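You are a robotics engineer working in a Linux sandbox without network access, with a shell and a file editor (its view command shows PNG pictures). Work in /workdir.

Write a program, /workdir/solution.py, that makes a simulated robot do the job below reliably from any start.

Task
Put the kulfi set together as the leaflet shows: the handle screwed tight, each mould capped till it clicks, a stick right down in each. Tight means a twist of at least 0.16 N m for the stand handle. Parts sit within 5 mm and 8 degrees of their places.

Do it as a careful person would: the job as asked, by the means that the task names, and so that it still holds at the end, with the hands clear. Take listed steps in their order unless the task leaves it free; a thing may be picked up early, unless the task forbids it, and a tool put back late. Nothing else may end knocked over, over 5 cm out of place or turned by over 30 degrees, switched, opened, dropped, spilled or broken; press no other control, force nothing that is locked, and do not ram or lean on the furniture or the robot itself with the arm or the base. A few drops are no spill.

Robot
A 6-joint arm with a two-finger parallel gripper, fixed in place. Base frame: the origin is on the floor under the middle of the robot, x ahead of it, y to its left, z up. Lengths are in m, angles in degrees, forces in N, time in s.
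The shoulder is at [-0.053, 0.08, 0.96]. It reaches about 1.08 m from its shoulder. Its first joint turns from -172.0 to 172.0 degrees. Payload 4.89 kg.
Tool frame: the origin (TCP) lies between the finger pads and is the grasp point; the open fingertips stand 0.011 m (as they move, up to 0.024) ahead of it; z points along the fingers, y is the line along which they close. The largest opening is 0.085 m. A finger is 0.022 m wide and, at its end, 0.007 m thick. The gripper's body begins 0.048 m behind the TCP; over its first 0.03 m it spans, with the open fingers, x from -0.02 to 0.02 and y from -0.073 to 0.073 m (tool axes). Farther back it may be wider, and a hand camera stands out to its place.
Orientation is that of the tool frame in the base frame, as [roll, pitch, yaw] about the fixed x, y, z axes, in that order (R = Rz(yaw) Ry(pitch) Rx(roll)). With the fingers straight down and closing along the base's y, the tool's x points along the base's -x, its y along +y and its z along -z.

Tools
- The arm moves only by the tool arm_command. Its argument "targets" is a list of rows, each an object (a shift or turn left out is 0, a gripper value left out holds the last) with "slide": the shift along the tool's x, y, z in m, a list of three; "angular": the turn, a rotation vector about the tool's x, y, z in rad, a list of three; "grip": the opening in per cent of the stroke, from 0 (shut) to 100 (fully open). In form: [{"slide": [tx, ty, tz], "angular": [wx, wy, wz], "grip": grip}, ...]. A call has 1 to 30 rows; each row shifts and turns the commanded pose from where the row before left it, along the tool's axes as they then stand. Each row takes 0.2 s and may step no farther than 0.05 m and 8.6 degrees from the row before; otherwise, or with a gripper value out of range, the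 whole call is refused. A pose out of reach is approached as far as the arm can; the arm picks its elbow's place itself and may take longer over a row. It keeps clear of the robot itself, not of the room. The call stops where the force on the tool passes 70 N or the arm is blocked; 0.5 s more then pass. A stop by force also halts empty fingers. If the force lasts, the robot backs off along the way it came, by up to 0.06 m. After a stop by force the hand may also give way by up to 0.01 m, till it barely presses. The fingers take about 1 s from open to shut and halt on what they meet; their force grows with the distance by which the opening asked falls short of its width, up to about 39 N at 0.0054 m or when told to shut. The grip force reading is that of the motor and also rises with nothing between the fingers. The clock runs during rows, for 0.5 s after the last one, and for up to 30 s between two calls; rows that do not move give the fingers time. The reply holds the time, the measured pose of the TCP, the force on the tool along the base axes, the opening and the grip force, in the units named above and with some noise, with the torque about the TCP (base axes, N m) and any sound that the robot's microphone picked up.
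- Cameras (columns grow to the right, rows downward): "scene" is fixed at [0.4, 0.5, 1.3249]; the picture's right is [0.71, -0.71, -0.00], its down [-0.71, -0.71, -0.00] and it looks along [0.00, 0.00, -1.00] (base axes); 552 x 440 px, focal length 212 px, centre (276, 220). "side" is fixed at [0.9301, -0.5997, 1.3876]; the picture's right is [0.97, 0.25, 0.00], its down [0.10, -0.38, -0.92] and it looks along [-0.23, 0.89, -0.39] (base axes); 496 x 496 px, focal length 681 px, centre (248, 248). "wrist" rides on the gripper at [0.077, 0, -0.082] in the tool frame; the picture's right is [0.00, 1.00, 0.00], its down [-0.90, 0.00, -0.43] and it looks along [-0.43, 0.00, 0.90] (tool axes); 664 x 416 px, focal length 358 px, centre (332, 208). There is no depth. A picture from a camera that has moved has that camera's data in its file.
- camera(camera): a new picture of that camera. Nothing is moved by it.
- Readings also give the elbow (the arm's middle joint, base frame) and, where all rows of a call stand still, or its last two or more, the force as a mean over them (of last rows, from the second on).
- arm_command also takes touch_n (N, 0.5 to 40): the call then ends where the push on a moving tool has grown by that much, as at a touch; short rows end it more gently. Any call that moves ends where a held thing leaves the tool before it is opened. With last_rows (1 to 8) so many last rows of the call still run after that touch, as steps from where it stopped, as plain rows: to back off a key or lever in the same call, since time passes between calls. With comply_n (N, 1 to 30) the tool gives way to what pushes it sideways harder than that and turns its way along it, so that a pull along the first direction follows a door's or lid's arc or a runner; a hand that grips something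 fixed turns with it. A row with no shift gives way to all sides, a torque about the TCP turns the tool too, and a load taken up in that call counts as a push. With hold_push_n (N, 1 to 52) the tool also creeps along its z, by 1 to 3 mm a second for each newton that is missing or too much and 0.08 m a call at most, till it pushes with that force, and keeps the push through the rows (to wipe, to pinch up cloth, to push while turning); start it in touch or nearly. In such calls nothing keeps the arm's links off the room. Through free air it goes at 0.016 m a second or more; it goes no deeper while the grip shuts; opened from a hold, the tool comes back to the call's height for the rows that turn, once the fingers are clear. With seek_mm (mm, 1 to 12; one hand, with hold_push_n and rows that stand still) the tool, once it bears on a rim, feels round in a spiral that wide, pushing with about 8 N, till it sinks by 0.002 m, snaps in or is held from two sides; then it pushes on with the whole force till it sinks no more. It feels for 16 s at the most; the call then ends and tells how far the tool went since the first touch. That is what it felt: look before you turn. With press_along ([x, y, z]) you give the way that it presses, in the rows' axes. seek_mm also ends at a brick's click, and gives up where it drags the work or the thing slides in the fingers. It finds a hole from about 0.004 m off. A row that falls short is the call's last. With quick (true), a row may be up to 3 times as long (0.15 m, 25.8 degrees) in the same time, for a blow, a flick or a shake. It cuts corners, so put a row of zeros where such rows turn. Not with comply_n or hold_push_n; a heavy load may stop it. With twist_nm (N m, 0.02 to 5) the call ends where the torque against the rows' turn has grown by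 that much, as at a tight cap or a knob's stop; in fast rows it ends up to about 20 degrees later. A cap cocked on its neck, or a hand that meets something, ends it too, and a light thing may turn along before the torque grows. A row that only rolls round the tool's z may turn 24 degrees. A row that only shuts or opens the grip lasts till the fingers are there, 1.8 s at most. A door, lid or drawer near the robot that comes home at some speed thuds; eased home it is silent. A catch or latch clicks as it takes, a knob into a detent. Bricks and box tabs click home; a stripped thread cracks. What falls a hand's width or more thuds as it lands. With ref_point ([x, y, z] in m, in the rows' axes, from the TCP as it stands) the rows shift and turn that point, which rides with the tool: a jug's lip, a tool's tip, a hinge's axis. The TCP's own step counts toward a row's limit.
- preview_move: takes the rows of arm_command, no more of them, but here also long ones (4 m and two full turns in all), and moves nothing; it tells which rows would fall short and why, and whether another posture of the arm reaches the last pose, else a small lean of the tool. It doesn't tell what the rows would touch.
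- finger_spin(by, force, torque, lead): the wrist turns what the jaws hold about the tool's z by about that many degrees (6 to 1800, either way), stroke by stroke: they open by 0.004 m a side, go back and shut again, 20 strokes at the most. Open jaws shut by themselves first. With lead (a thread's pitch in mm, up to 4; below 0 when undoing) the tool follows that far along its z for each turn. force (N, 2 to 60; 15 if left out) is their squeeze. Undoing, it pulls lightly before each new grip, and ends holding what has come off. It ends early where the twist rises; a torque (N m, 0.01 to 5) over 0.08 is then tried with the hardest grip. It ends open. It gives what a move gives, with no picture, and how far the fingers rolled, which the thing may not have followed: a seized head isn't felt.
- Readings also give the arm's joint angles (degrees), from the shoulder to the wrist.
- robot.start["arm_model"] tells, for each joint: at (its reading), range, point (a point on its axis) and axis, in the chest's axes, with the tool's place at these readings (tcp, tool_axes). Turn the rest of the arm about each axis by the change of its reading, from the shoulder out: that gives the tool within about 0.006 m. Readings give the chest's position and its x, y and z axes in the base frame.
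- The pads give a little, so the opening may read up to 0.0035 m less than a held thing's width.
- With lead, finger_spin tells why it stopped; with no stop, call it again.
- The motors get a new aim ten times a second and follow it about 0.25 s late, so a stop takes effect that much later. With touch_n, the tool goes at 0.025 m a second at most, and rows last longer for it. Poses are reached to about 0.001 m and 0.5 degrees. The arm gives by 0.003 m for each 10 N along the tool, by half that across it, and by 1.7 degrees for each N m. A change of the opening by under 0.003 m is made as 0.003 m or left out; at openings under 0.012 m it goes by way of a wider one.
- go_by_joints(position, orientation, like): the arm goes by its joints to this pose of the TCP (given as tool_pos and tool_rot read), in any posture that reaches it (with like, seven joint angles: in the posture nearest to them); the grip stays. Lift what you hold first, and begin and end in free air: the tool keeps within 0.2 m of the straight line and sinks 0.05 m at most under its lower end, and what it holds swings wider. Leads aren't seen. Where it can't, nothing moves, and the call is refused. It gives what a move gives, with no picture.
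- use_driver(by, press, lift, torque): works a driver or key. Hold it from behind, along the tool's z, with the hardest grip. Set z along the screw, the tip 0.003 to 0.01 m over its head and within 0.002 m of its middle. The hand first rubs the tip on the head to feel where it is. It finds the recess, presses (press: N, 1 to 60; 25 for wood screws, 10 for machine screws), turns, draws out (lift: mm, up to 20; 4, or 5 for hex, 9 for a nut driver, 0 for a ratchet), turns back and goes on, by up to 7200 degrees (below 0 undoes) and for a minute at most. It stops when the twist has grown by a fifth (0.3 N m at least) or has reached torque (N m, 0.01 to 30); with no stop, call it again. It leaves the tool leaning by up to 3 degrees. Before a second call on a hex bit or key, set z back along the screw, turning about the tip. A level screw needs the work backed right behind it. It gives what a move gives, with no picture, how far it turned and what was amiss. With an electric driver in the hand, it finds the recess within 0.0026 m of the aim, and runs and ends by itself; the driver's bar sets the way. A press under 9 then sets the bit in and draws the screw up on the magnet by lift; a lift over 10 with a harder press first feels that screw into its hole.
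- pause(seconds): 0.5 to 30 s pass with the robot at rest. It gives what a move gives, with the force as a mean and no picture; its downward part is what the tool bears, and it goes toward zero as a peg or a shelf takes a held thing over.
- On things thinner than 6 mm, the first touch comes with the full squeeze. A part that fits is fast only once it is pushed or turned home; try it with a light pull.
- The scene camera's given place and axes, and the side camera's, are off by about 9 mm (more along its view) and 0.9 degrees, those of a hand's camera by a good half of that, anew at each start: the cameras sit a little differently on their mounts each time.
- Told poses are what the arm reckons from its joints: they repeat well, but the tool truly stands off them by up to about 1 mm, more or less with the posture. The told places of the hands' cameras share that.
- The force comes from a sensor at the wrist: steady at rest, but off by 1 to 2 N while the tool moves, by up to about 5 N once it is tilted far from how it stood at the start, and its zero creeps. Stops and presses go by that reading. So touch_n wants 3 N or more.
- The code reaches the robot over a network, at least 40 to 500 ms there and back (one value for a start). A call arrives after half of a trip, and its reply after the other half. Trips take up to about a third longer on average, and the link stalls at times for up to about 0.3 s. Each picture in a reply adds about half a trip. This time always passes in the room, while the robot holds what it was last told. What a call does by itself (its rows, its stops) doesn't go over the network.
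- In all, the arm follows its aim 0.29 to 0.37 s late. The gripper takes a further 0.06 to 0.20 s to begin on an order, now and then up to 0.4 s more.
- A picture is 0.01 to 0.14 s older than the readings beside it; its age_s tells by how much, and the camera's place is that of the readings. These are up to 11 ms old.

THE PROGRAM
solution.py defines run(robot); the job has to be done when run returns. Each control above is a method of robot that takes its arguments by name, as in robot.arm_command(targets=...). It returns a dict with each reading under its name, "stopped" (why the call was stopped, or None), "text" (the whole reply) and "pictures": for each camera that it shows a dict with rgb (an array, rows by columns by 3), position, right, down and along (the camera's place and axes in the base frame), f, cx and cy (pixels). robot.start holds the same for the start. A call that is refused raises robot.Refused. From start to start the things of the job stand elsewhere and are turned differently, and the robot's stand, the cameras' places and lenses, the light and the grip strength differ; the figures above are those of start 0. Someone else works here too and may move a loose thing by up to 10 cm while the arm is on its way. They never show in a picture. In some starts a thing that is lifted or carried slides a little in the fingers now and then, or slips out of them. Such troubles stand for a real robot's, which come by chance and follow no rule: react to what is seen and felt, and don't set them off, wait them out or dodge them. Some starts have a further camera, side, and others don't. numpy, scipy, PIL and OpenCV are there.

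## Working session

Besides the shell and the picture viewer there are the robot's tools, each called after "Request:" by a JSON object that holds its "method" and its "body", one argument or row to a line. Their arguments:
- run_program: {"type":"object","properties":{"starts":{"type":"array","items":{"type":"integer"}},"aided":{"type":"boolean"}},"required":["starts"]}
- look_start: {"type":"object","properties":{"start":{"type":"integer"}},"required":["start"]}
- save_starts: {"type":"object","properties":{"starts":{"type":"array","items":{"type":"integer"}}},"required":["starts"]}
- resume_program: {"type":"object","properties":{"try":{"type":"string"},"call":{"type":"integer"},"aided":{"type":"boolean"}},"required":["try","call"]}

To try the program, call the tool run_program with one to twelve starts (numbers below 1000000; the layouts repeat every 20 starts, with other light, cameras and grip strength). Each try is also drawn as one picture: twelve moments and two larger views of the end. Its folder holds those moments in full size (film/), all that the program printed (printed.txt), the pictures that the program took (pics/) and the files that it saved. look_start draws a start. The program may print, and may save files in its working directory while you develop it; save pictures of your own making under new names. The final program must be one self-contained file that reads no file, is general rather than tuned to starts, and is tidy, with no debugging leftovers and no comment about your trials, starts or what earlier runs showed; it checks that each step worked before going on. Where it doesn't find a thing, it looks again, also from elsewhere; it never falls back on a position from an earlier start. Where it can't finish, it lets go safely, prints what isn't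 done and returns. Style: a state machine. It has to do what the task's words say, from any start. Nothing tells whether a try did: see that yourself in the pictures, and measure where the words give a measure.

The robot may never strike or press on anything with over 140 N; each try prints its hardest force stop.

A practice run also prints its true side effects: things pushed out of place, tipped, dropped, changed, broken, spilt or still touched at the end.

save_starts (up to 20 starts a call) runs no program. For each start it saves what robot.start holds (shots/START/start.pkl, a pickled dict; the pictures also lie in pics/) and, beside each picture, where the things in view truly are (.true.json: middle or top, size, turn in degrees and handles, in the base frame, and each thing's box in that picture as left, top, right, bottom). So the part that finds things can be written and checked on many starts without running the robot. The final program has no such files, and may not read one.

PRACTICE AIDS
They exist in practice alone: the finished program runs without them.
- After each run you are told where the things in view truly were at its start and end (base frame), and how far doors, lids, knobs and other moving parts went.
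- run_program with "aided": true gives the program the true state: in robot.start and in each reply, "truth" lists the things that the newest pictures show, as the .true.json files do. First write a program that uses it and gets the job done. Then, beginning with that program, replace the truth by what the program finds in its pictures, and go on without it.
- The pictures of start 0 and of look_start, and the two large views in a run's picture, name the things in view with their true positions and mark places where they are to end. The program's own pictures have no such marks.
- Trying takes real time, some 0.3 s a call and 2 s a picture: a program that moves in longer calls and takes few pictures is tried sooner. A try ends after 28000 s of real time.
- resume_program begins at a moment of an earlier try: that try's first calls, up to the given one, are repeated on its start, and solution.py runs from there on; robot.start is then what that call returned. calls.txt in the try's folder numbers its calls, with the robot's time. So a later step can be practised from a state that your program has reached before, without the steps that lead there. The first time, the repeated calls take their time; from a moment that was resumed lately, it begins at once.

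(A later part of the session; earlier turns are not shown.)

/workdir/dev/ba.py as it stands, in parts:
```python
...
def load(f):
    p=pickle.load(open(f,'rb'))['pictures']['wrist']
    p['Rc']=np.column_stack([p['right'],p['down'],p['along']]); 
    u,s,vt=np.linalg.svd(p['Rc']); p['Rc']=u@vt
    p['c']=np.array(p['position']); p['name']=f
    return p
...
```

```bash
cd /workdir/dev; ls -la . src; ls /workdir/runs
```

```text
.:
total 88
drwxr-xr-x 3 agent agent 4096 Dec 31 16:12 .
drwxr-xr-x 8 agent agent 4096 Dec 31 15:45 ..
-rw-r--r-- 1 agent agent 2565 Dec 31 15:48 ba.py
-rw-r--r-- 1 agent agent 2254 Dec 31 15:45 base0.py
-rw-r--r-- 1 agent agent 3049 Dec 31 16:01 base1.py
-rw-r--r-- 1 agent agent  795 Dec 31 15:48 crop.py
-rw-r--r-- 1 agent agent  942 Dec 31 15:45 e1.py
-rw-r--r-- 1 agent agent 1242 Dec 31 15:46 e2.py
-rw-r--r-- 1 agent agent 1268 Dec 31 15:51 e3.py
-rw-r--r-- 1 agent agent 1229 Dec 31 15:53 e4.py
-rw-r--r-- 1 agent agent 1973 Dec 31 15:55 e5.py
-rw-r--r-- 1 agent agent 2831 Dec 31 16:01 e6.py
-rw-r--r-- 1 agent agent 2123 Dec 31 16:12 e7.py
-rw-r--r-- 1 agent agent  685 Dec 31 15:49 m1.py
-rw-r--r-- 1 agent agent  839 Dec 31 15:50 m2.py
-rw-r--r-- 1 agent agent  540 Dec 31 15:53 m3.py
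-rw-r--r-- 1 agent agent 2013 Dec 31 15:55 m4.py
-rw-r--r-- 1 agent agent  763 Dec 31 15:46 mont.py
-rw-r--r-- 1 agent agent 1375 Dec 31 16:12 rec.py
-rw-r--r-- 1 agent agent 1960 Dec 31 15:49 rect.py
drwxr-xr-x 2 agent agent 4096 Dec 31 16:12 src

src:
total 20
drwxr-xr-x 2 agent agent 4096 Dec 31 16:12 .
drwxr-xr-x 3 agent agent 4096 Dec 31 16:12 ..
-rw-r--r-- 1 agent agent 2434 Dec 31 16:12 a_head.py
-rw-r--r-- 1 agent agent 7728 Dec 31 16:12 b_arm.py
002_start0
003_start0
004_start0
005_start0
006_start4
007_start4
008_start13
008_start8
```

```bash
cd /workdir/dev; cat src/a_head.py src/b_arm.py rec.py e7.py
```

```text
"""Puts the kulfi set together: plate, handle, moulds, caps, sticks."""
import itertools
from dataclasses import dataclass, field

import cv2
import numpy as np
from scipy import ndimage
from scipy.optimize import least_squares
from scipy.spatial.transform import Rotation

MM = 0.001
UP = np.array([0.0, 0.0, 1.0])


class Setback(Exception):
    """A step did not go as planned; the scene has to be looked at again."""


# ---------------------------------------------------------------- geometry

def norm(v):
    return np.linalg.norm(v, axis=-1)


def unit(v):
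    v = np.asarray(v, float)
    return v / np.maximum(norm(v), 1e-12)[..., None]


def dot(a, b):
    return np.sum(a * b, axis=-1)


def angle(a, b):
    """Angle between directions, in degrees."""
    return np.degrees(np.arccos(np.clip(dot(unit(a), unit(b)), -1, 1)))


def heading(degrees):
    """Level unit vector(s) at the given bearing."""
    a = np.radians(degrees)
    return np.stack([np.cos(a), np.sin(a), np.zeros_like(a)], axis=-1)


def bearing(v):
    return np.degrees(np.arctan2(v[..., 1], v[..., 0]))


def wrap(degrees, period=360.0):
    return (degrees + period / 2) % period - period / 2


def turn(axis, degrees):
    """Rotation matrix (or matrices) about an axis."""
    return Rotation.from_rotvec(unit(axis) * np.radians(degrees)[..., None]).as_matrix()


def frame(z, x_hint):
    """Rotation matrix (or matrices) with the given z, and x as near the hint as it can be."""
    z, x_hint = np.broadcast_arrays(unit(z), np.asarray(x_hint, float))
    x = unit(x_hint - z * dot(x_hint, z)[..., None])
    return np.stack([x, np.cross(z, x), z], axis=-1)


def pose(rotation, position):
    """Homogeneous matrix (or matrices)."""
    rotation, position = np.asarray(rotation), np.asarray(position)
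    out = np.zeros(np.broadcast_shapes(rotation.shape[:-2], position.shape[:-1]) + (4, 4))
    out[..., :3, :3], out[..., :3, 3], out[..., 3, 3] = rotation, position, 1
    return out


def shifted(poses, shift):
    return pose(poses[..., :3, :3], poses[..., :3, 3] + shift)


def carry(poses, points):
    """Points given in the frame of each pose, in the outer frame."""
    return points @ np.swapaxes(poses[..., :3, :3], -1, -2) + poses[..., None, :3, 3]


def turn_between(a, b):
    """Rotation vector from pose a to pose b, in a's axes."""
    return Rotation.from_matrix(a[:3, :3].T @ b[:3, :3]).as_rotvec()


inverse = np.linalg.inv


# ---------------------------------------------------------------- the arm

class Kinematics:
    """Closed-form joints of the arm, elbow up, with lengths from the robot's own model."""

    def __init__(self, start):
        model = start["arm_model"]
        points = np.array(model["point"]) + start["chest position"]
        axes = np.array(model["axis"])
        tcp = np.array(model["tcp"]) + start["chest position"]
        self.base = points[0]
        self.offset = dot(points[5] - self.base, axes[1])
        self.upper = norm(np.cross(points[3] - points[1], axes[1]))
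        self.fore = norm(np.cross(points[4] - points[3], axes[1]))
        self.wrist = abs(dot(points[6] - points[5], axes[5]))
        self.hand = dot(tcp - points[5], axes[6])
        self.limits = np.array(model["range"])[[0, 1, 3, 4, 5, 6]]

    def outward(self, position):
        return unit((position - self.base) * [1, 1, 0])

    def radius(self, position):
        return norm((position - self.base)[..., :2])

    def _plane(self, position, z):
        """The wrist's centre, the first joint, and the axes of the joints around the wrist."""
        centre = position - self.hand * z
        first = bearing(centre - self.base) - np.degrees(
            np.arcsin(np.clip(self.offset / self.radius(centre), -1, 1)))
        side = heading(first + 90)
        return centre, first, side, unit(np.cross(side, z))

    def tool_pose(self, position, z, roll):
        """The pose with the fingers along z and the last joint at the given reading."""
        back = self._plane(position, z)[3]
        a = np.radians(roll)[..., None]
        return pose(frame(z, back * np.cos(a) + np.cross(z, back) * np.sin(a)), position)

    def roll(self, poses):
        x, z = poses[..., :3, 0], poses[..., :3, 2]
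        back = self._plane(poses[..., :3, 3], z)[3]
        return np.degrees(np.arctan2(dot(np.cross(back, x), z), dot(back, x)))

    def solve(self, poses):
        """Spare reach in m (below zero where a pose can't be taken) and points along the links."""
        z = poses[..., :3, 2]
        centre, first, side, back = self._plane(poses[..., :3, 3], z)
        outer = centre + self.wrist * back
        inner = outer - self.offset * side
        ahead = heading(first)
        span = norm(inner - self.base)
        lean = np.arctan2(dot(inner - self.base, ahead), (inner - self.base)[..., 2])
        bend = np.arccos(np.clip((span ** 2 - self.upper ** 2 - self.fore ** 2)
                                 / (2 * self.upper * self.fore), -1, 1))
        second = lean - np.arctan2(self.fore * np.sin(bend), self.upper + self.fore * np.cos(bend))
        tip = np.arctan2(-back[..., 2], -dot(back, ahead))
        joints = np.stack([first, np.degrees(second), np.degrees(bend),
                           np.degrees(second + bend + tip), angle(side, z), self.roll(poses)], -1)
        inside = np.all((joints > self.limits[:, 0] + 2) & (joints < self.limits[:, 1] - 2), -1)
        inside &= (abs(joints[..., 4] - 90) < 62) & (joints[..., 2] < 145)
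        elbow = self.base + self.upper * (ahead * np.sin(second)[..., None]
                                          + UP * np.cos(second)[..., None])
        links = np.stack([centre, outer, inner, 0.75 * inner + 0.25 * elbow], -2)
        return np.where(inside, self.upper + self.fore - span, -1.0), links

    def between(self, a, b):
        """Poses from a to b that swing round the base and keep the last joint within its range."""
        start, end = a[:3, 3], b[:3, 3]
        rolls = self.roll(np.stack([a, b]))
        swing = wrap(bearing(end - self.base) - bearing(start - self.base))
        count = max(norm(end - start) / 0.008, angle(a[:3, 2], b[:3, 2]) / 2,
                    abs(rolls[1] - rolls[0]) / 4)
        t = np.linspace(0, 1, int(count) + 2)[:, None]
        back, forth = turn(UP, np.array(-swing)), turn(UP, swing * t[:, 0])

        def blend(p, q):
            return np.einsum("nij,nj->ni", forth, (1 - t) * p + t * (back @ q))

        return self.tool_pose(self.base + blend(start - self.base, end - self.base),
                              unit(blend(a[:3, 2], b[:3, 2])),
                              rolls[0] + t[:, 0] * (rolls[1] - rolls[0]))


def straight(a, b, spacing=0.004):
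    """Poses on the straight line from a to b."""
    rotation = turn_between(a, b)
    count = max(norm(b[:3, 3] - a[:3, 3]) / spacing, np.degrees(norm(rotation)) / 2)
    t = np.linspace(0, 1, int(count) + 2)[:, None]
    return pose(a[:3, :3] @ Rotation.from_rotvec(t * rotation).as_matrix(),
                (1 - t) * a[:3, 3] + t * b[:3, 3])


class Arm:
    """Turns poses into rows, and keeps track of the commanded pose that rows start from."""

    STROKE = 0.085
    GIVE = 0.0004       # m for each N along the tool

    def __init__(self, robot):
        self.robot = robot
        self.grip = 100.0
        self.heard = ""
        self.note(robot.start)
        self.aim = self.pose

    def note(self, reply):
        self.reply = reply
        self.pose = pose(Rotation.from_euler("xyz", reply["tool_rot"], degrees=True).as_matrix(),
                         reply["tool_pos"])
        self.gap = reply["finger_gap"]
        self.force = np.array(reply.get("mean force", reply["wrist_force"]))
        self.heard += str(reply.get("heard", ""))
        self.stopped = reply["stopped"]

    def holds(self, width):
        """Whether the fingers are shut on something of about this width."""
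        return self.reply["grasp_force"] > 8 and -0.005 < self.gap - width < 0.003

    def follow(self, path, step=0.04, **options):
        """Goes along the poses of a path; tells whether it got to their end without a stop."""
        lengths = [max(norm(b[:3, 3] - a[:3, 3]) / step,
                       np.degrees(norm(turn_between(a, b))) / min(8.0, step * 400))
                   for a, b in zip(path, path[1:])]
        progress = np.concatenate([[0], np.cumsum(lengths)])
        count = max(1, int(np.ceil(progress[-1])))
        places = np.interp(np.linspace(0, progress[-1], count + 1)[1:], progress, range(len(path)))
        poses = []
        for place in places:
            i = min(int(place), len(path) - 2)
            a, b, t = path[i], path[i + 1], place - i
            poses.append(pose(a[:3, :3] @ Rotation.from_rotvec(t * turn_between(a, b)).as_matrix(),
                              (1 - t) * a[:3, 3] + t * b[:3, 3]))
        poses.append(poses[-1])
        for first in range(0, len(poses), 30):
            rows = []
            for target in poses[first:first + 30]:
                slide = (inverse(self.aim) @ target)[:3, 3]
                rows.append({"slide": slide.tolist(), "grip": self.grip,
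                             "angular": turn_between(self.aim, target).tolist()})
                self.aim = target
            self.note(self.robot.arm_command(targets=rows, **options))
            if self.stopped:
                self.aim = self.pose
                return False
        return True

    def move(self, target, step=0.04, **options):
        return self.follow(np.stack([self.aim, target]), step, **options)

    def settle(self):
        """With nothing pushing on the tool, its measured pose corrects the reckoned aim."""
        off = norm(self.pose[:3, 3] - self.aim[:3, 3])
        share = 0.4 if off < 0.002 else 1.0
        self.aim = pose(self.aim[:3, :3] @ Rotation.from_rotvec(
            share * turn_between(self.aim, self.pose)).as_matrix(),
            (1 - share) * self.aim[:3, 3] + share * self.pose[:3, 3])

    def set_gap(self, gap):
        self.grip = float(np.clip(100 * gap / self.STROKE, 0, 100))
        self.note(self.robot.arm_command(targets=[{"grip": self.grip}]))


# ======== DEV ONLY: recording proxy
import pickle as _pickle, time as _time, traceback as _tb
class Recorder:
    def __init__(s, robot):
        s._r=robot; s.start=robot.start; s.Refused=robot.Refused; s._n=0; s._last=robot.start; s.tag=''
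        s._log=open('log.txt','w',buffering=1); s._pk=open('calls.pkl','wb')
        _pickle.dump(('start',{},{k:v for k,v in robot.start.items() if k!='pictures'},''),s._pk)
    def log(s,*a): print('   #',*a,file=s._log)
    def __getattr__(s,name):
        f=getattr(s._r,name)
        def call(**kw):
            r=f(**kw); s._n+=1
            d={k:v for k,v in r.items() if k not in('text','pictures')}
            if name=='camera':
                p=dict(list(r['pictures'].values())[0]); p['rgb']=cv2.imencode('.webp',p['rgb'],[cv2.IMWRITE_WEBP_QUALITY,101])[1]; d['picture']=p
                print(s._n,'camera',s.tag,file=s._log)
            elif 'tool_pos' in r:
                s._last=r
                o={k:v for k,v in kw.items() if k!='targets'}
                print(s._n,name[:11],len(kw.get('targets',[])),o or '',r['tool_pos'],'j6',r['joint angles'][6],'F',r['wrist_force'],'Mz',r['moment'][2],'g',r['finger_gap'],r['grasp_force'],'t',r['time'],(r['stopped'] or '')[:110],r.get('heard',''),file=s._log)
            _pickle.dump((name,kw,d,s.tag),s._pk); s._pk.flush()
            return r
        return call
def run(robot):
    robot=Recorder(robot); arm=Arm(robot); kin=Kinematics(robot.start)
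    T={}
    def pic(tag):
        robot.tag=tag; r=robot.camera(camera='wrist')
        for t in r.get('truth',[]): T.setdefault(t['name'],[]).append(t)
    def go(P):
        path=kin.between(arm.aim,P); s=kin.solve(path)[0]
        if s.min()<0.003: robot.log('unreach',s.min()); return False
        arm.follow(path); arm.settle(); return True
    def at(az,r,z,tilt,roll):
        h=heading(np.array(float(az))); t=np.radians(tilt)
        return kin.tool_pose(np.array([*(kin.base+r*h)[:2],z]),h*np.sin(t)-UP*np.cos(t),np.array(float(roll)))
    for az in (5,25,45,65,85,105):
        go(at(az,0.62,1.12,0,-12)); pic('surveyA')
    for az in (95,75,55,35,15):
        go(at(az,0.76,1.06,25,160)); pic('surveyB')
    CAM=np.array([0.077,0,-0.082]); AL=unit(np.array([-0.33,0,0.944]))
    def looks(tag,target,dist,rolls,zmin):
        for roll in rolls:
            for tilt in (0,10,20,30,40):
                h=kin.outward(target); t=np.radians(tilt); z=h*np.sin(t)-UP*np.cos(t)
                P=kin.tool_pose(target,z,np.array(float(roll))); d=dist
                while True:
                    p=target-P[:3,:3]@(AL*d+CAM)
                    if p[2]>=zmin: break
                    d+=0.01
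                P=pose(P[:3,:3],p)
                if kin.solve(P)[0]>0.02:
                    if go(P): pic(tag); break
    tr=lambda n:[t for t in robot._last['truth'] if t['name']==n]
    pic('x'); arm.set_gap(0.085)
    go(at(25,0.7,1.05,0,0))
    for t in T['kulfi mould'][::-1]:
        if t['tilt']>30:
            looks('lying',np.array(t['centre']),0.24,(-70,0,70),0.90); go(at(25,0.7,1.0,0,0)); break
    c=np.array(T['mould cap'][-1]['centre']); looks('cap',c,0.2,(-40,40),0.89); go(at(45,0.7,1.0,0,0))
    s=np.array(T['kulfi stand'][-1]['centre'])+[0,0,0.02]; looks('stand',s,0.17,(-80,0,80),0.88); go(at(55,0.7,1.0,0,0))
    h=np.array(T['stand handle'][-1]['centre']); looks('handle',h,0.24,(-70,0,70),0.95); go(at(75,0.7,1.0,0,0))
    p=np.array(T['mould plate'][-1]['centre']); looks('plate',p,0.26,(-40,40),0.95)
```

```bash
cd /workdir/dev; cat ba.py rect.py mont.py crop.py
```

```text
import pickle,sys,glob,time,numpy as np,cv2
from scipy.spatial.transform import Rotation as Rot
from scipy.optimize import least_squares
def load(f):
    p=pickle.load(open(f,'rb'))['pictures']['wrist']
    p['Rc']=np.column_stack([p['right'],p['down'],p['along']]); 
    u,s,vt=np.linalg.svd(p['Rc']); p['Rc']=u@vt
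    p['c']=np.array(p['position']); p['name']=f
    return p
def cam(p,x):
    return p['c']+p['Rc']@x[:3], p['Rc']@Rot.from_rotvec(x[3:6]).as_matrix()
def rays(p,uv,x):
    c,R=cam(p,x); f=p['f']*(1+(x[8] if len(x)>8 else 0))
    n=np.column_stack([(uv[:,0]-p['cx']+0.5)/f,(uv[:,1]-p['cy']+0.5)/f])
    k=x[7] if len(x)>7 else 0
    n=n*(1+k*(n**2).sum(1))[:,None]
    return c,np.column_stack([n,np.ones(len(n))])@R.T
def plane(p,uv,x,z):
    c,d=rays(p,uv,x); return c+d*((z-c[2])/d[:,2])[:,None]
def calib(P,free=7,verbose=True):
    sift=cv2.SIFT_create(1500)
    for p in P:
        g=cv2.cvtColor(p['rgb'],cv2.COLOR_RGB2GRAY)
        k,d=sift.detectAndCompute(g,None); p['uv']=np.array([q.pt for q in k])-0.25; p['d']=d
    x=np.zeros(9); x[6]=0.76
    M=[]
    bf=cv2.BFMatcher()
    for i in range(len(P)):
        for j in range(i):
            m=[a for a,b in bf.knnMatch(P[i]['d'],P[j]['d'],k=2) if a.distance<0.75*b.distance]
            if len(m)<10: continue
            a=P[i]['uv'][[q.queryIdx for q in m]]; b=P[j]['uv'][[q.trainIdx for q in m]]
            ok=np.linalg.norm(plane(P[i],a,x,.76)-plane(P[j],b,x,.76),axis=1)<0.03
            if ok.sum()<10: continue
            H,inl=cv2.findHomography(a[ok],b[ok],cv2.RANSAC,1.5)
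            if H is None or inl.sum()<15: continue
            inl=inl.ravel()>0
            M.append((i,j,a[ok][inl],b[ok][inl]))
    def res(y):
        xx=x.copy(); xx[:free]=y
        out=[]
        for i,j,a,b in M:
            A=plane(P[i],a,xx,xx[6]);B=plane(P[j],b,xx,xx[6])
            w=1/np.hypot(np.linalg.norm(A-P[i]['c'],axis=1)**2/(P[i]['c'][2]-.76),np.linalg.norm(B-P[j]['c'],axis=1)**2/(P[j]['c'][2]-.76))*358
            out.append(((A-B)[:,:2]*w[:,None]).ravel())
        return np.concatenate(out)
    r=least_squares(res,x[:free],loss='soft_l1',f_scale=0.4,x_scale=0.01)
    x[:free]=r.x
    if verbose: print(len(M),len(r.fun)//2,'t',np.round(x[:3]*1000,2),'r',np.round(np.degrees(x[3:6]),3),'z',round(x[6],5),x[7:],'med',np.median(abs(r.fun)))
    return x
if __name__=='__main__':
    P=[load(f) for f in sorted(glob.glob(sys.argv[1]+'/*.pkl'))]
    for fr in(7,8,9):
        t=time.time(); x=calib(P,fr); print(time.time()-t)
        if fr==7: np.save(sys.argv[1]+'/x.npy',x)
from ba import *
from PIL import Image, ImageDraw
def proj(p,x,X):
    c,R=cam(p,x); q=(np.asarray(X)-c)@R
    return np.stack([q[...,0]/q[...,2]*p['f']+p['cx']-.5,q[...,1]/q[...,2]*p['f']+p['cy']-.5],-1)
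def rect(p,x,o,ex,ey,xr,yr,s=8,grid=10,curves=()):
    o,ex,ey=map(np.asarray,(o,ex,ey))
    a=np.arange(xr[0],xr[1],1/s)+.5/s; b=np.arange(yr[1],yr[0],-1/s)-.5/s
    X=o+a[None,:,None]*ex/1000+b[:,None,None]*ey/1000
    uv=proj(p,x,X).astype(np.float32)
    im=Image.fromarray(cv2.remap(p['rgb'],uv[...,0],uv[...,1],cv2.INTER_CUBIC))
    d=ImageDraw.Draw(im,'RGBA')
    if grid:
      for v in range(int(np.ceil(xr[0]/grid))*grid,xr[1],grid):
        d.line([(v-xr[0])*s,0,(v-xr[0])*s,im.height],fill=(0,255,255,90)); d.text(((v-xr[0])*s+2,2),str(v),fill=(255,255,0))
      for v in range(int(np.ceil(yr[0]/grid))*grid,yr[1],grid):
        d.line([0,(yr[1]-v)*s,im.width,(yr[1]-v)*s],fill=(0,255,255,90)); d.text((2,(yr[1]-v)*s+2),str(v),fill=(255,255,0))
    c,R=cam(p,x); n=np.cross(ex,ey)
    for C in curves:
        D=C-c; Y=c+D*(((o-c)@n)/(D@n))[:,None]-o
        d.line([((y@ex*1000-xr[0])*s,(yr[1]-y@ey*1000)*s) for y in Y],fill=(255,0,0,255))
    return im
def side(p,x,o,xr,yr,axis=(0,0,1),**k):
    c,R=cam(p,x); v=np.asarray(o)-c; ex=np.cross(v,axis); ex/=np.linalg.norm(ex)
    return rect(p,x,o,ex,axis,xr,yr,**k)
def top(p,x,o,r,**k): return rect(p,x,o,[1,0,0],[0,1,0],(-r,r),(-r,r),**k)
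def circ(o,r,z=0,n=72,a0=0,R=np.eye(3)):
    t=np.radians(a0)+np.linspace(0,2*np.pi,n+1)
    return np.asarray(o)+np.column_stack([r*np.cos(t),r*np.sin(t),t*0+z])@R.T/1000
def row(ims,out):
    W=Image.new('RGB',(sum(i.width for i in ims),max(i.height for i in ims))); x=0
    for i in ims: W.paste(i,(x,0)); x+=i.width
    W.save(out)
def tri(obs,x):
    A=np.zeros((3,3));b=np.zeros(3)
    for p,uv in obs:
        c,d=rays(p,np.array([uv],float),x); d=d[0]/np.linalg.norm(d); M=np.eye(3)-np.outer(d,d); A+=M; b+=M@c
    return np.linalg.solve(A,b)
import sys,pickle,numpy as np
from PIL import Image, ImageDraw
def load(f):
    if f.endswith('.pkl'):
        d=pickle.load(open(f,'rb')); return Image.fromarray(list(d['pictures'].values())[0]['rgb'])
    return Image.open(f).convert('RGB')
if __name__=='__main__':
    out=sys.argv[1]; cols=int(sys.argv[2]); sc=float(sys.argv[3]); fs=sys.argv[4:]
    ims=[load(f) for f in fs]; ims=[i.resize((int(i.width*sc),int(i.height*sc)),Image.LANCZOS) for i in ims]
    w=max(i.width for i in ims); h=max(i.height for i in ims)
    W=Image.new('RGB',(w*cols,h*((len(ims)+cols-1)//cols)))
    for k,(i,f) in enumerate(zip(ims,fs)):
        ImageDraw.Draw(i).text((3,3),f.split('/')[-1],fill=(255,255,0),font_size=16); W.paste(i,((k%cols)*w,(k//cols)*h))
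    W.save(out)
import sys
from mont import load
from PIL import Image, ImageDraw
# out scale  file:x0,y0,x1,y1 ...
out=sys.argv[1]; sc=int(sys.argv[2]); ims=[]
for a in sys.argv[3:]:
    f,b=a.split(':'); b=[int(v) for v in b.split(',')]
    im=load(f).crop(b).resize(((b[2]-b[0])*sc,(b[3]-b[1])*sc),Image.BICUBIC)
    d=ImageDraw.Draw(im)
    for x in range((b[0]+9)//10*10,b[2],10):
        X=(x-b[0]+.5)*sc; d.line([X,0,X,8],fill=(255,255,0)); 
        if x%20==0: d.text((X-8,10),str(x),fill=(255,255,0))
    for y in range((b[1]+9)//10*10,b[3],10):
        Y=(y-b[1]+.5)*sc; d.line([0,Y,8,Y],fill=(255,255,0)); d.text((10,Y-5),str(y),fill=(255,255,0))
    ims.append(im)
W=Image.new('RGB',(sum(i.width for i in ims),max(i.height for i in ims))); x=0
for i in ims: W.paste(i,(x,0)); x+=i.width
W.save(out)
```

```bash
cd /workdir/dev; cat > data.py <<'E'
import pickle,glob,os,numpy as np,cv2
from PIL import Image, ImageDraw
def calls(d):
    out=[]
    with open(d+'/calls.pkl','rb') as f:
        while True:
            try: out.append(pickle.load(f))
            except EOFError: break
    return out
def pics(d,C=None):
    P=[]; last=None
    for n,(name,kw,r,tag) in enumerate(C or calls(d)):
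        if 'tool_pos' in r: last=r
        if name=='camera':
            p=dict(r['picture']); p['rgb']=cv2.imdecode(p['rgb'],cv2.IMREAD_COLOR); p['tag']=tag; p['n']=n; p['truth']=r.get('truth'); p['arm']=last; P.append(p)
    return P
def sheet(ims,out,cols,sc=1.0,labels=None):
    ims=[Image.fromarray(i) if isinstance(i,np.ndarray) else i for i in ims]
    if sc!=1: ims=[i.resize((int(i.width*sc),int(i.height*sc)),Image.LANCZOS) for i in ims]
    w=max(i.width for i in ims); h=max(i.height for i in ims)
    W=Image.new('RGB',(w*cols,h*((len(ims)+cols-1)//cols)))
    for k,i in enumerate(ims):
        i=i.convert('RGB')
        if labels: ImageDraw.Draw(i).text((3,3),str(labels[k]),fill=(255,255,0),font_size=14,stroke_width=1,stroke_fill=(0,0,0))
        W.paste(i,((k%cols)*w,(k//cols)*h))
    W.save(out)
if __name__=='__main__':
    import sys
    P=pics(sys.argv[1]); P=[p for p in P if any(p['tag'].startswith(t) for t in sys.argv[4].split(','))] if len(sys.argv)>4 else P
    sheet([p['rgb'] for p in P],'/workdir/v/s.png',int(sys.argv[2]),float(sys.argv[3]),[f"{p['n']} {p['tag']}" for p in P])
E
python data.py ../runs/008_start8 3 0.8 survey; ls ../runs/008_start8 ../runs/008_start8/pics | head -30; du -sh ../runs/008_start8; df -h /workdir | tail -1
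```

```text
../runs/008_start8:
calls.pkl
calls.txt
film
film.png
log.txt
pics
printed.txt
solution.py

../runs/008_start8/pics:
000_scene.json
000_scene.png
000_side.json
000_side.png
000_wrist.json
000_wrist.png
002_wrist.json
002_wrist.png
004_wrist.json
004_wrist.png
007_wrist.json
007_wrist.png
009_wrist.json
009_wrist.png
011_wrist.json
011_wrist.png
014_wrist.json
014_wrist.png
017_wrist.json
18M	../runs/008_start8
/dev/vda        252G  1.6G   80G   2% /
```

View /workdir/v/s.png

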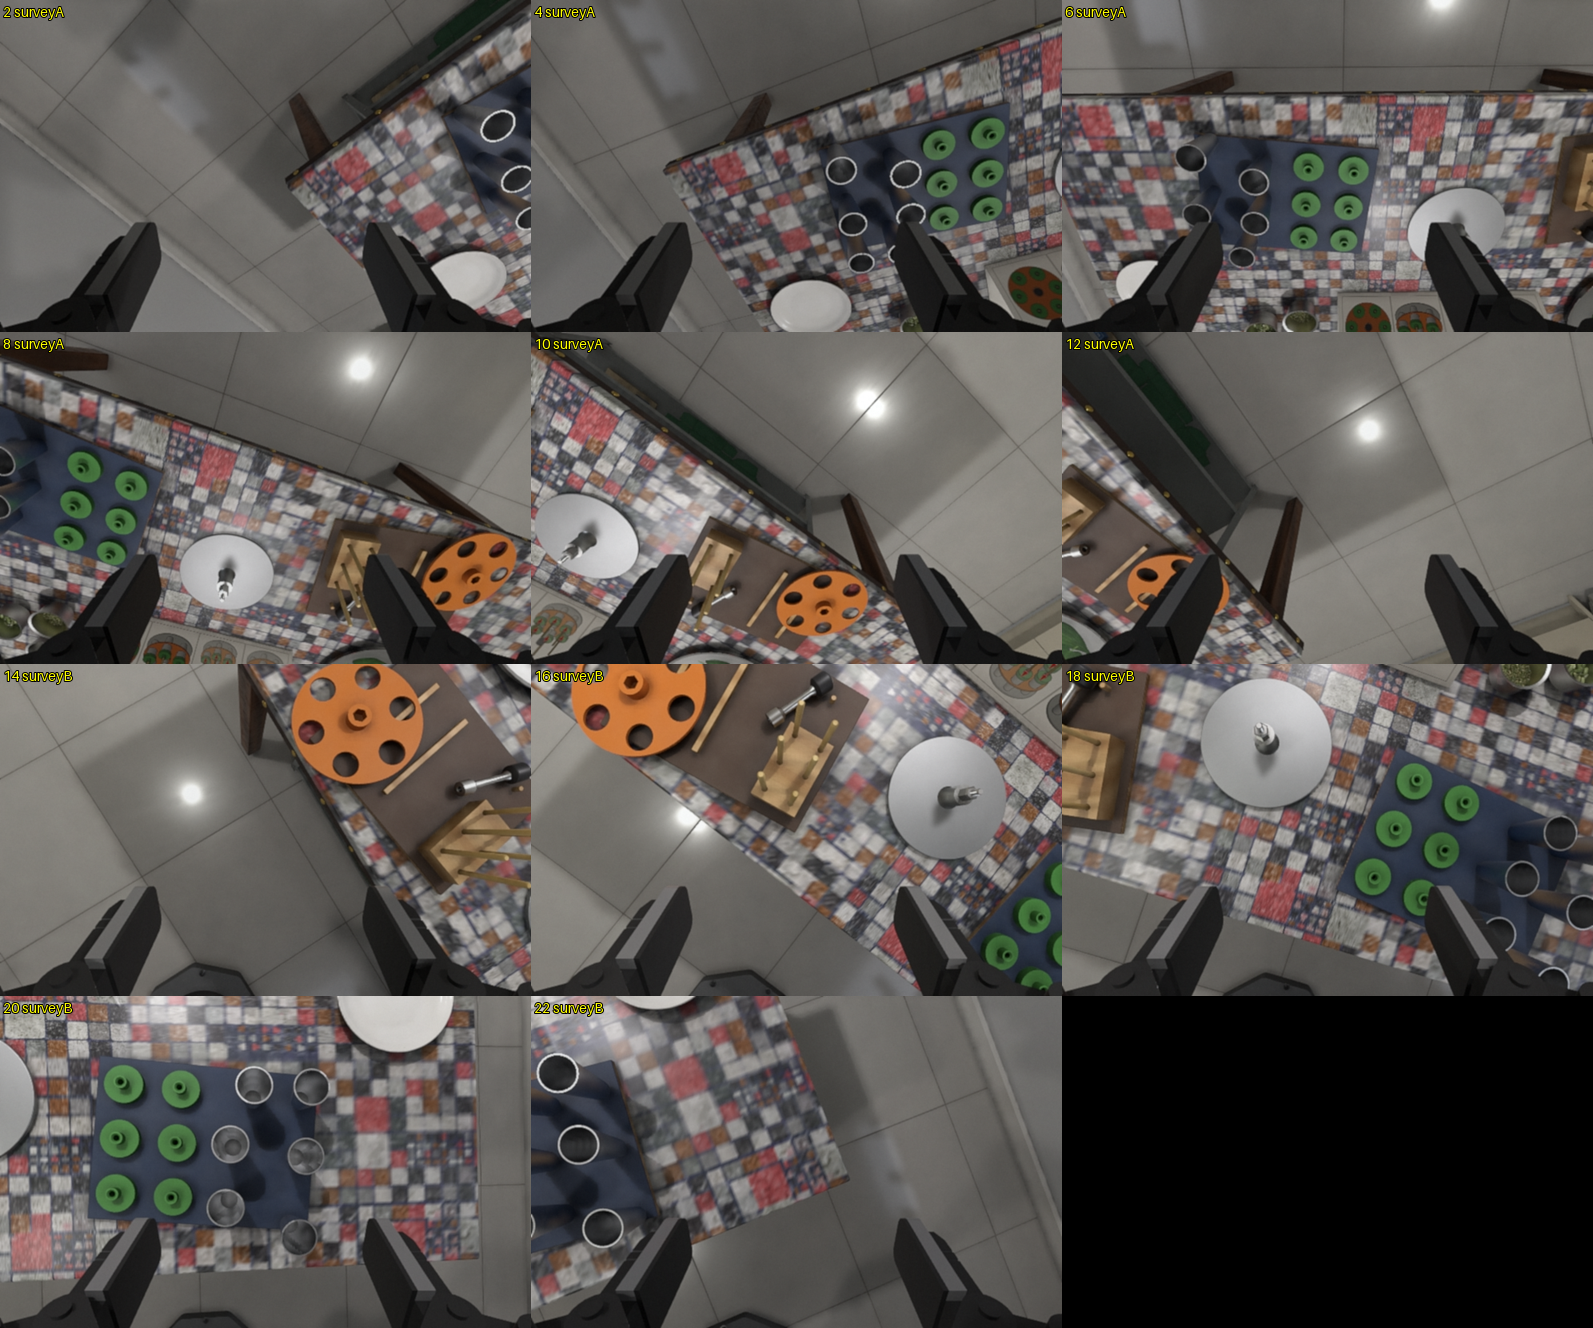

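```bash
cd /workdir/dev; python data.py ../runs/008_start13 3 0.8 lying,cap,stand,handle,plate; cat ../runs/008_start13/log.txt | grep -v camera | cut -c1-150 | tail -22
```

```text
9 arm_command 7  [0.1147, 0.6176, 1.1206] j6 -12.1 F [0.5, 0.5, -0.5] Mz 0.0 g 0.0853 0.0 t 11.4  
11 arm_command 7  [-0.1006, 0.5984, 1.1204] j6 -12.0 F [0.0, -0.4, -0.2] Mz 0.02 g 0.0853 0.1 t 13.9  
13 arm_command 24  [-0.0062, 0.7571, 1.0607] j6 160.1 F [1.2, -0.8, -0.8] Mz 0.05 g 0.0853 0.0 t 19.8  
15 arm_command 8  [0.2563, 0.7334, 1.0605] j6 160.1 F [1.1, 0.2, -0.5] Mz 0.05 g 0.0853 0.1 t 22.4  
17 arm_command 8  [0.4961, 0.6228, 1.0603] j6 159.8 F [0.4, 0.6, -1.2] Mz -0.01 g 0.0853 0.0 t 25.0  
19 arm_command 8  [0.6827, 0.4357, 1.06] j6 159.9 F [-0.1, 1.4, -0.6] Mz -0.07 g 0.0853 0.1 t 27.7  
21 arm_command 8  [0.7937, 0.1967, 1.0605] j6 160.1 F [-0.5, 2.0, 0.2] Mz -0.11 g 0.0853 0.1 t 30.3  
24 arm_command 1  [0.7936, 0.1971, 1.0604] j6 160.1 F [-0.4, 2.2, 0.1] Mz -0.11 g 0.0853 0.0 t 31.8  
25 arm_command 23  [0.6939, 0.2956, 1.0501] j6 -0.2 F [0.6, 0.2, -0.1] Mz 0.0 g 0.0853 0.0 t 37.2  
26 arm_command 10  [0.4342, 0.4437, 0.8957] j6 -39.6 F [0.6, 0.1, 0.2] Mz 0.02 g 0.0853 0.1 t 39.9  
28 arm_command 12  [0.4412, 0.4357, 0.8958] j6 39.7 F [0.5, 0.6, -0.1] Mz 0.0 g 0.0853 0.1 t 43.4  
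30 arm_command 6  [0.5553, 0.4949, 0.9992] j6 0.1 F [0.0, 0.1, -0.2] Mz 0.0 g 0.0853 0.1 t 45.6  
31 arm_command 14  [0.3926, 0.6728, 0.8937] j6 -78.5 F [0.6, -0.2, 0.0] Mz 0.0 g 0.0853 0.2 t 49.1  
33 arm_command 12  [0.4201, 0.6739, 0.8944] j6 0.0 F [0.1, 0.2, 0.2] Mz 0.01 g 0.0853 0.1 t 52.6  
35 arm_command 12  [0.4251, 0.6467, 0.8942] j6 78.6 F [-0.2, 0.0, -0.4] Mz 0.0 g 0.0853 0.1 t 56.0  
37 arm_command 11  [0.4614, 0.5731, 1.0002] j6 0.0 F [0.2, 0.2, -0.1] Mz 0.0 g 0.0853 0.1 t 59.3  
38 arm_command 13  [0.2594, 0.7946, 0.9535] j6 -71.0 F [0.2, 0.3, 0.0] Mz -0.01 g 0.0853 0.1 t 62.6  
40 arm_command 10  [0.2459, 0.7918, 0.9532] j6 -0.1 F [0.7, 0.4, 0.1] Mz 0.01 g 0.0853 0.1 t 65.7  
42 arm_command 10  [0.2389, 0.8033, 0.9534] j6 70.7 F [0.3, -0.3, -0.1] Mz 0.0 g 0.0853 0.2 t 68.8  
44 arm_command 10  [0.2414, 0.6759, 0.9993] j6 0.0 F [0.1, 0.7, -0.3] Mz 0.0 g 0.0853 0.0 t 71.8  
45 arm_command 9  [0.0383, 0.8691, 0.9502] j6 -40.6 F [1.1, -0.3, -0.1] Mz 0.01 g 0.0853 0.1 t 74.3  
47 arm_command 11  [0.0231, 0.8711, 0.9508] j6 40.0 F [1.2, 0.2, -0.5] Mz 0.04 g 0.0853 0.0 t 77.6  
```

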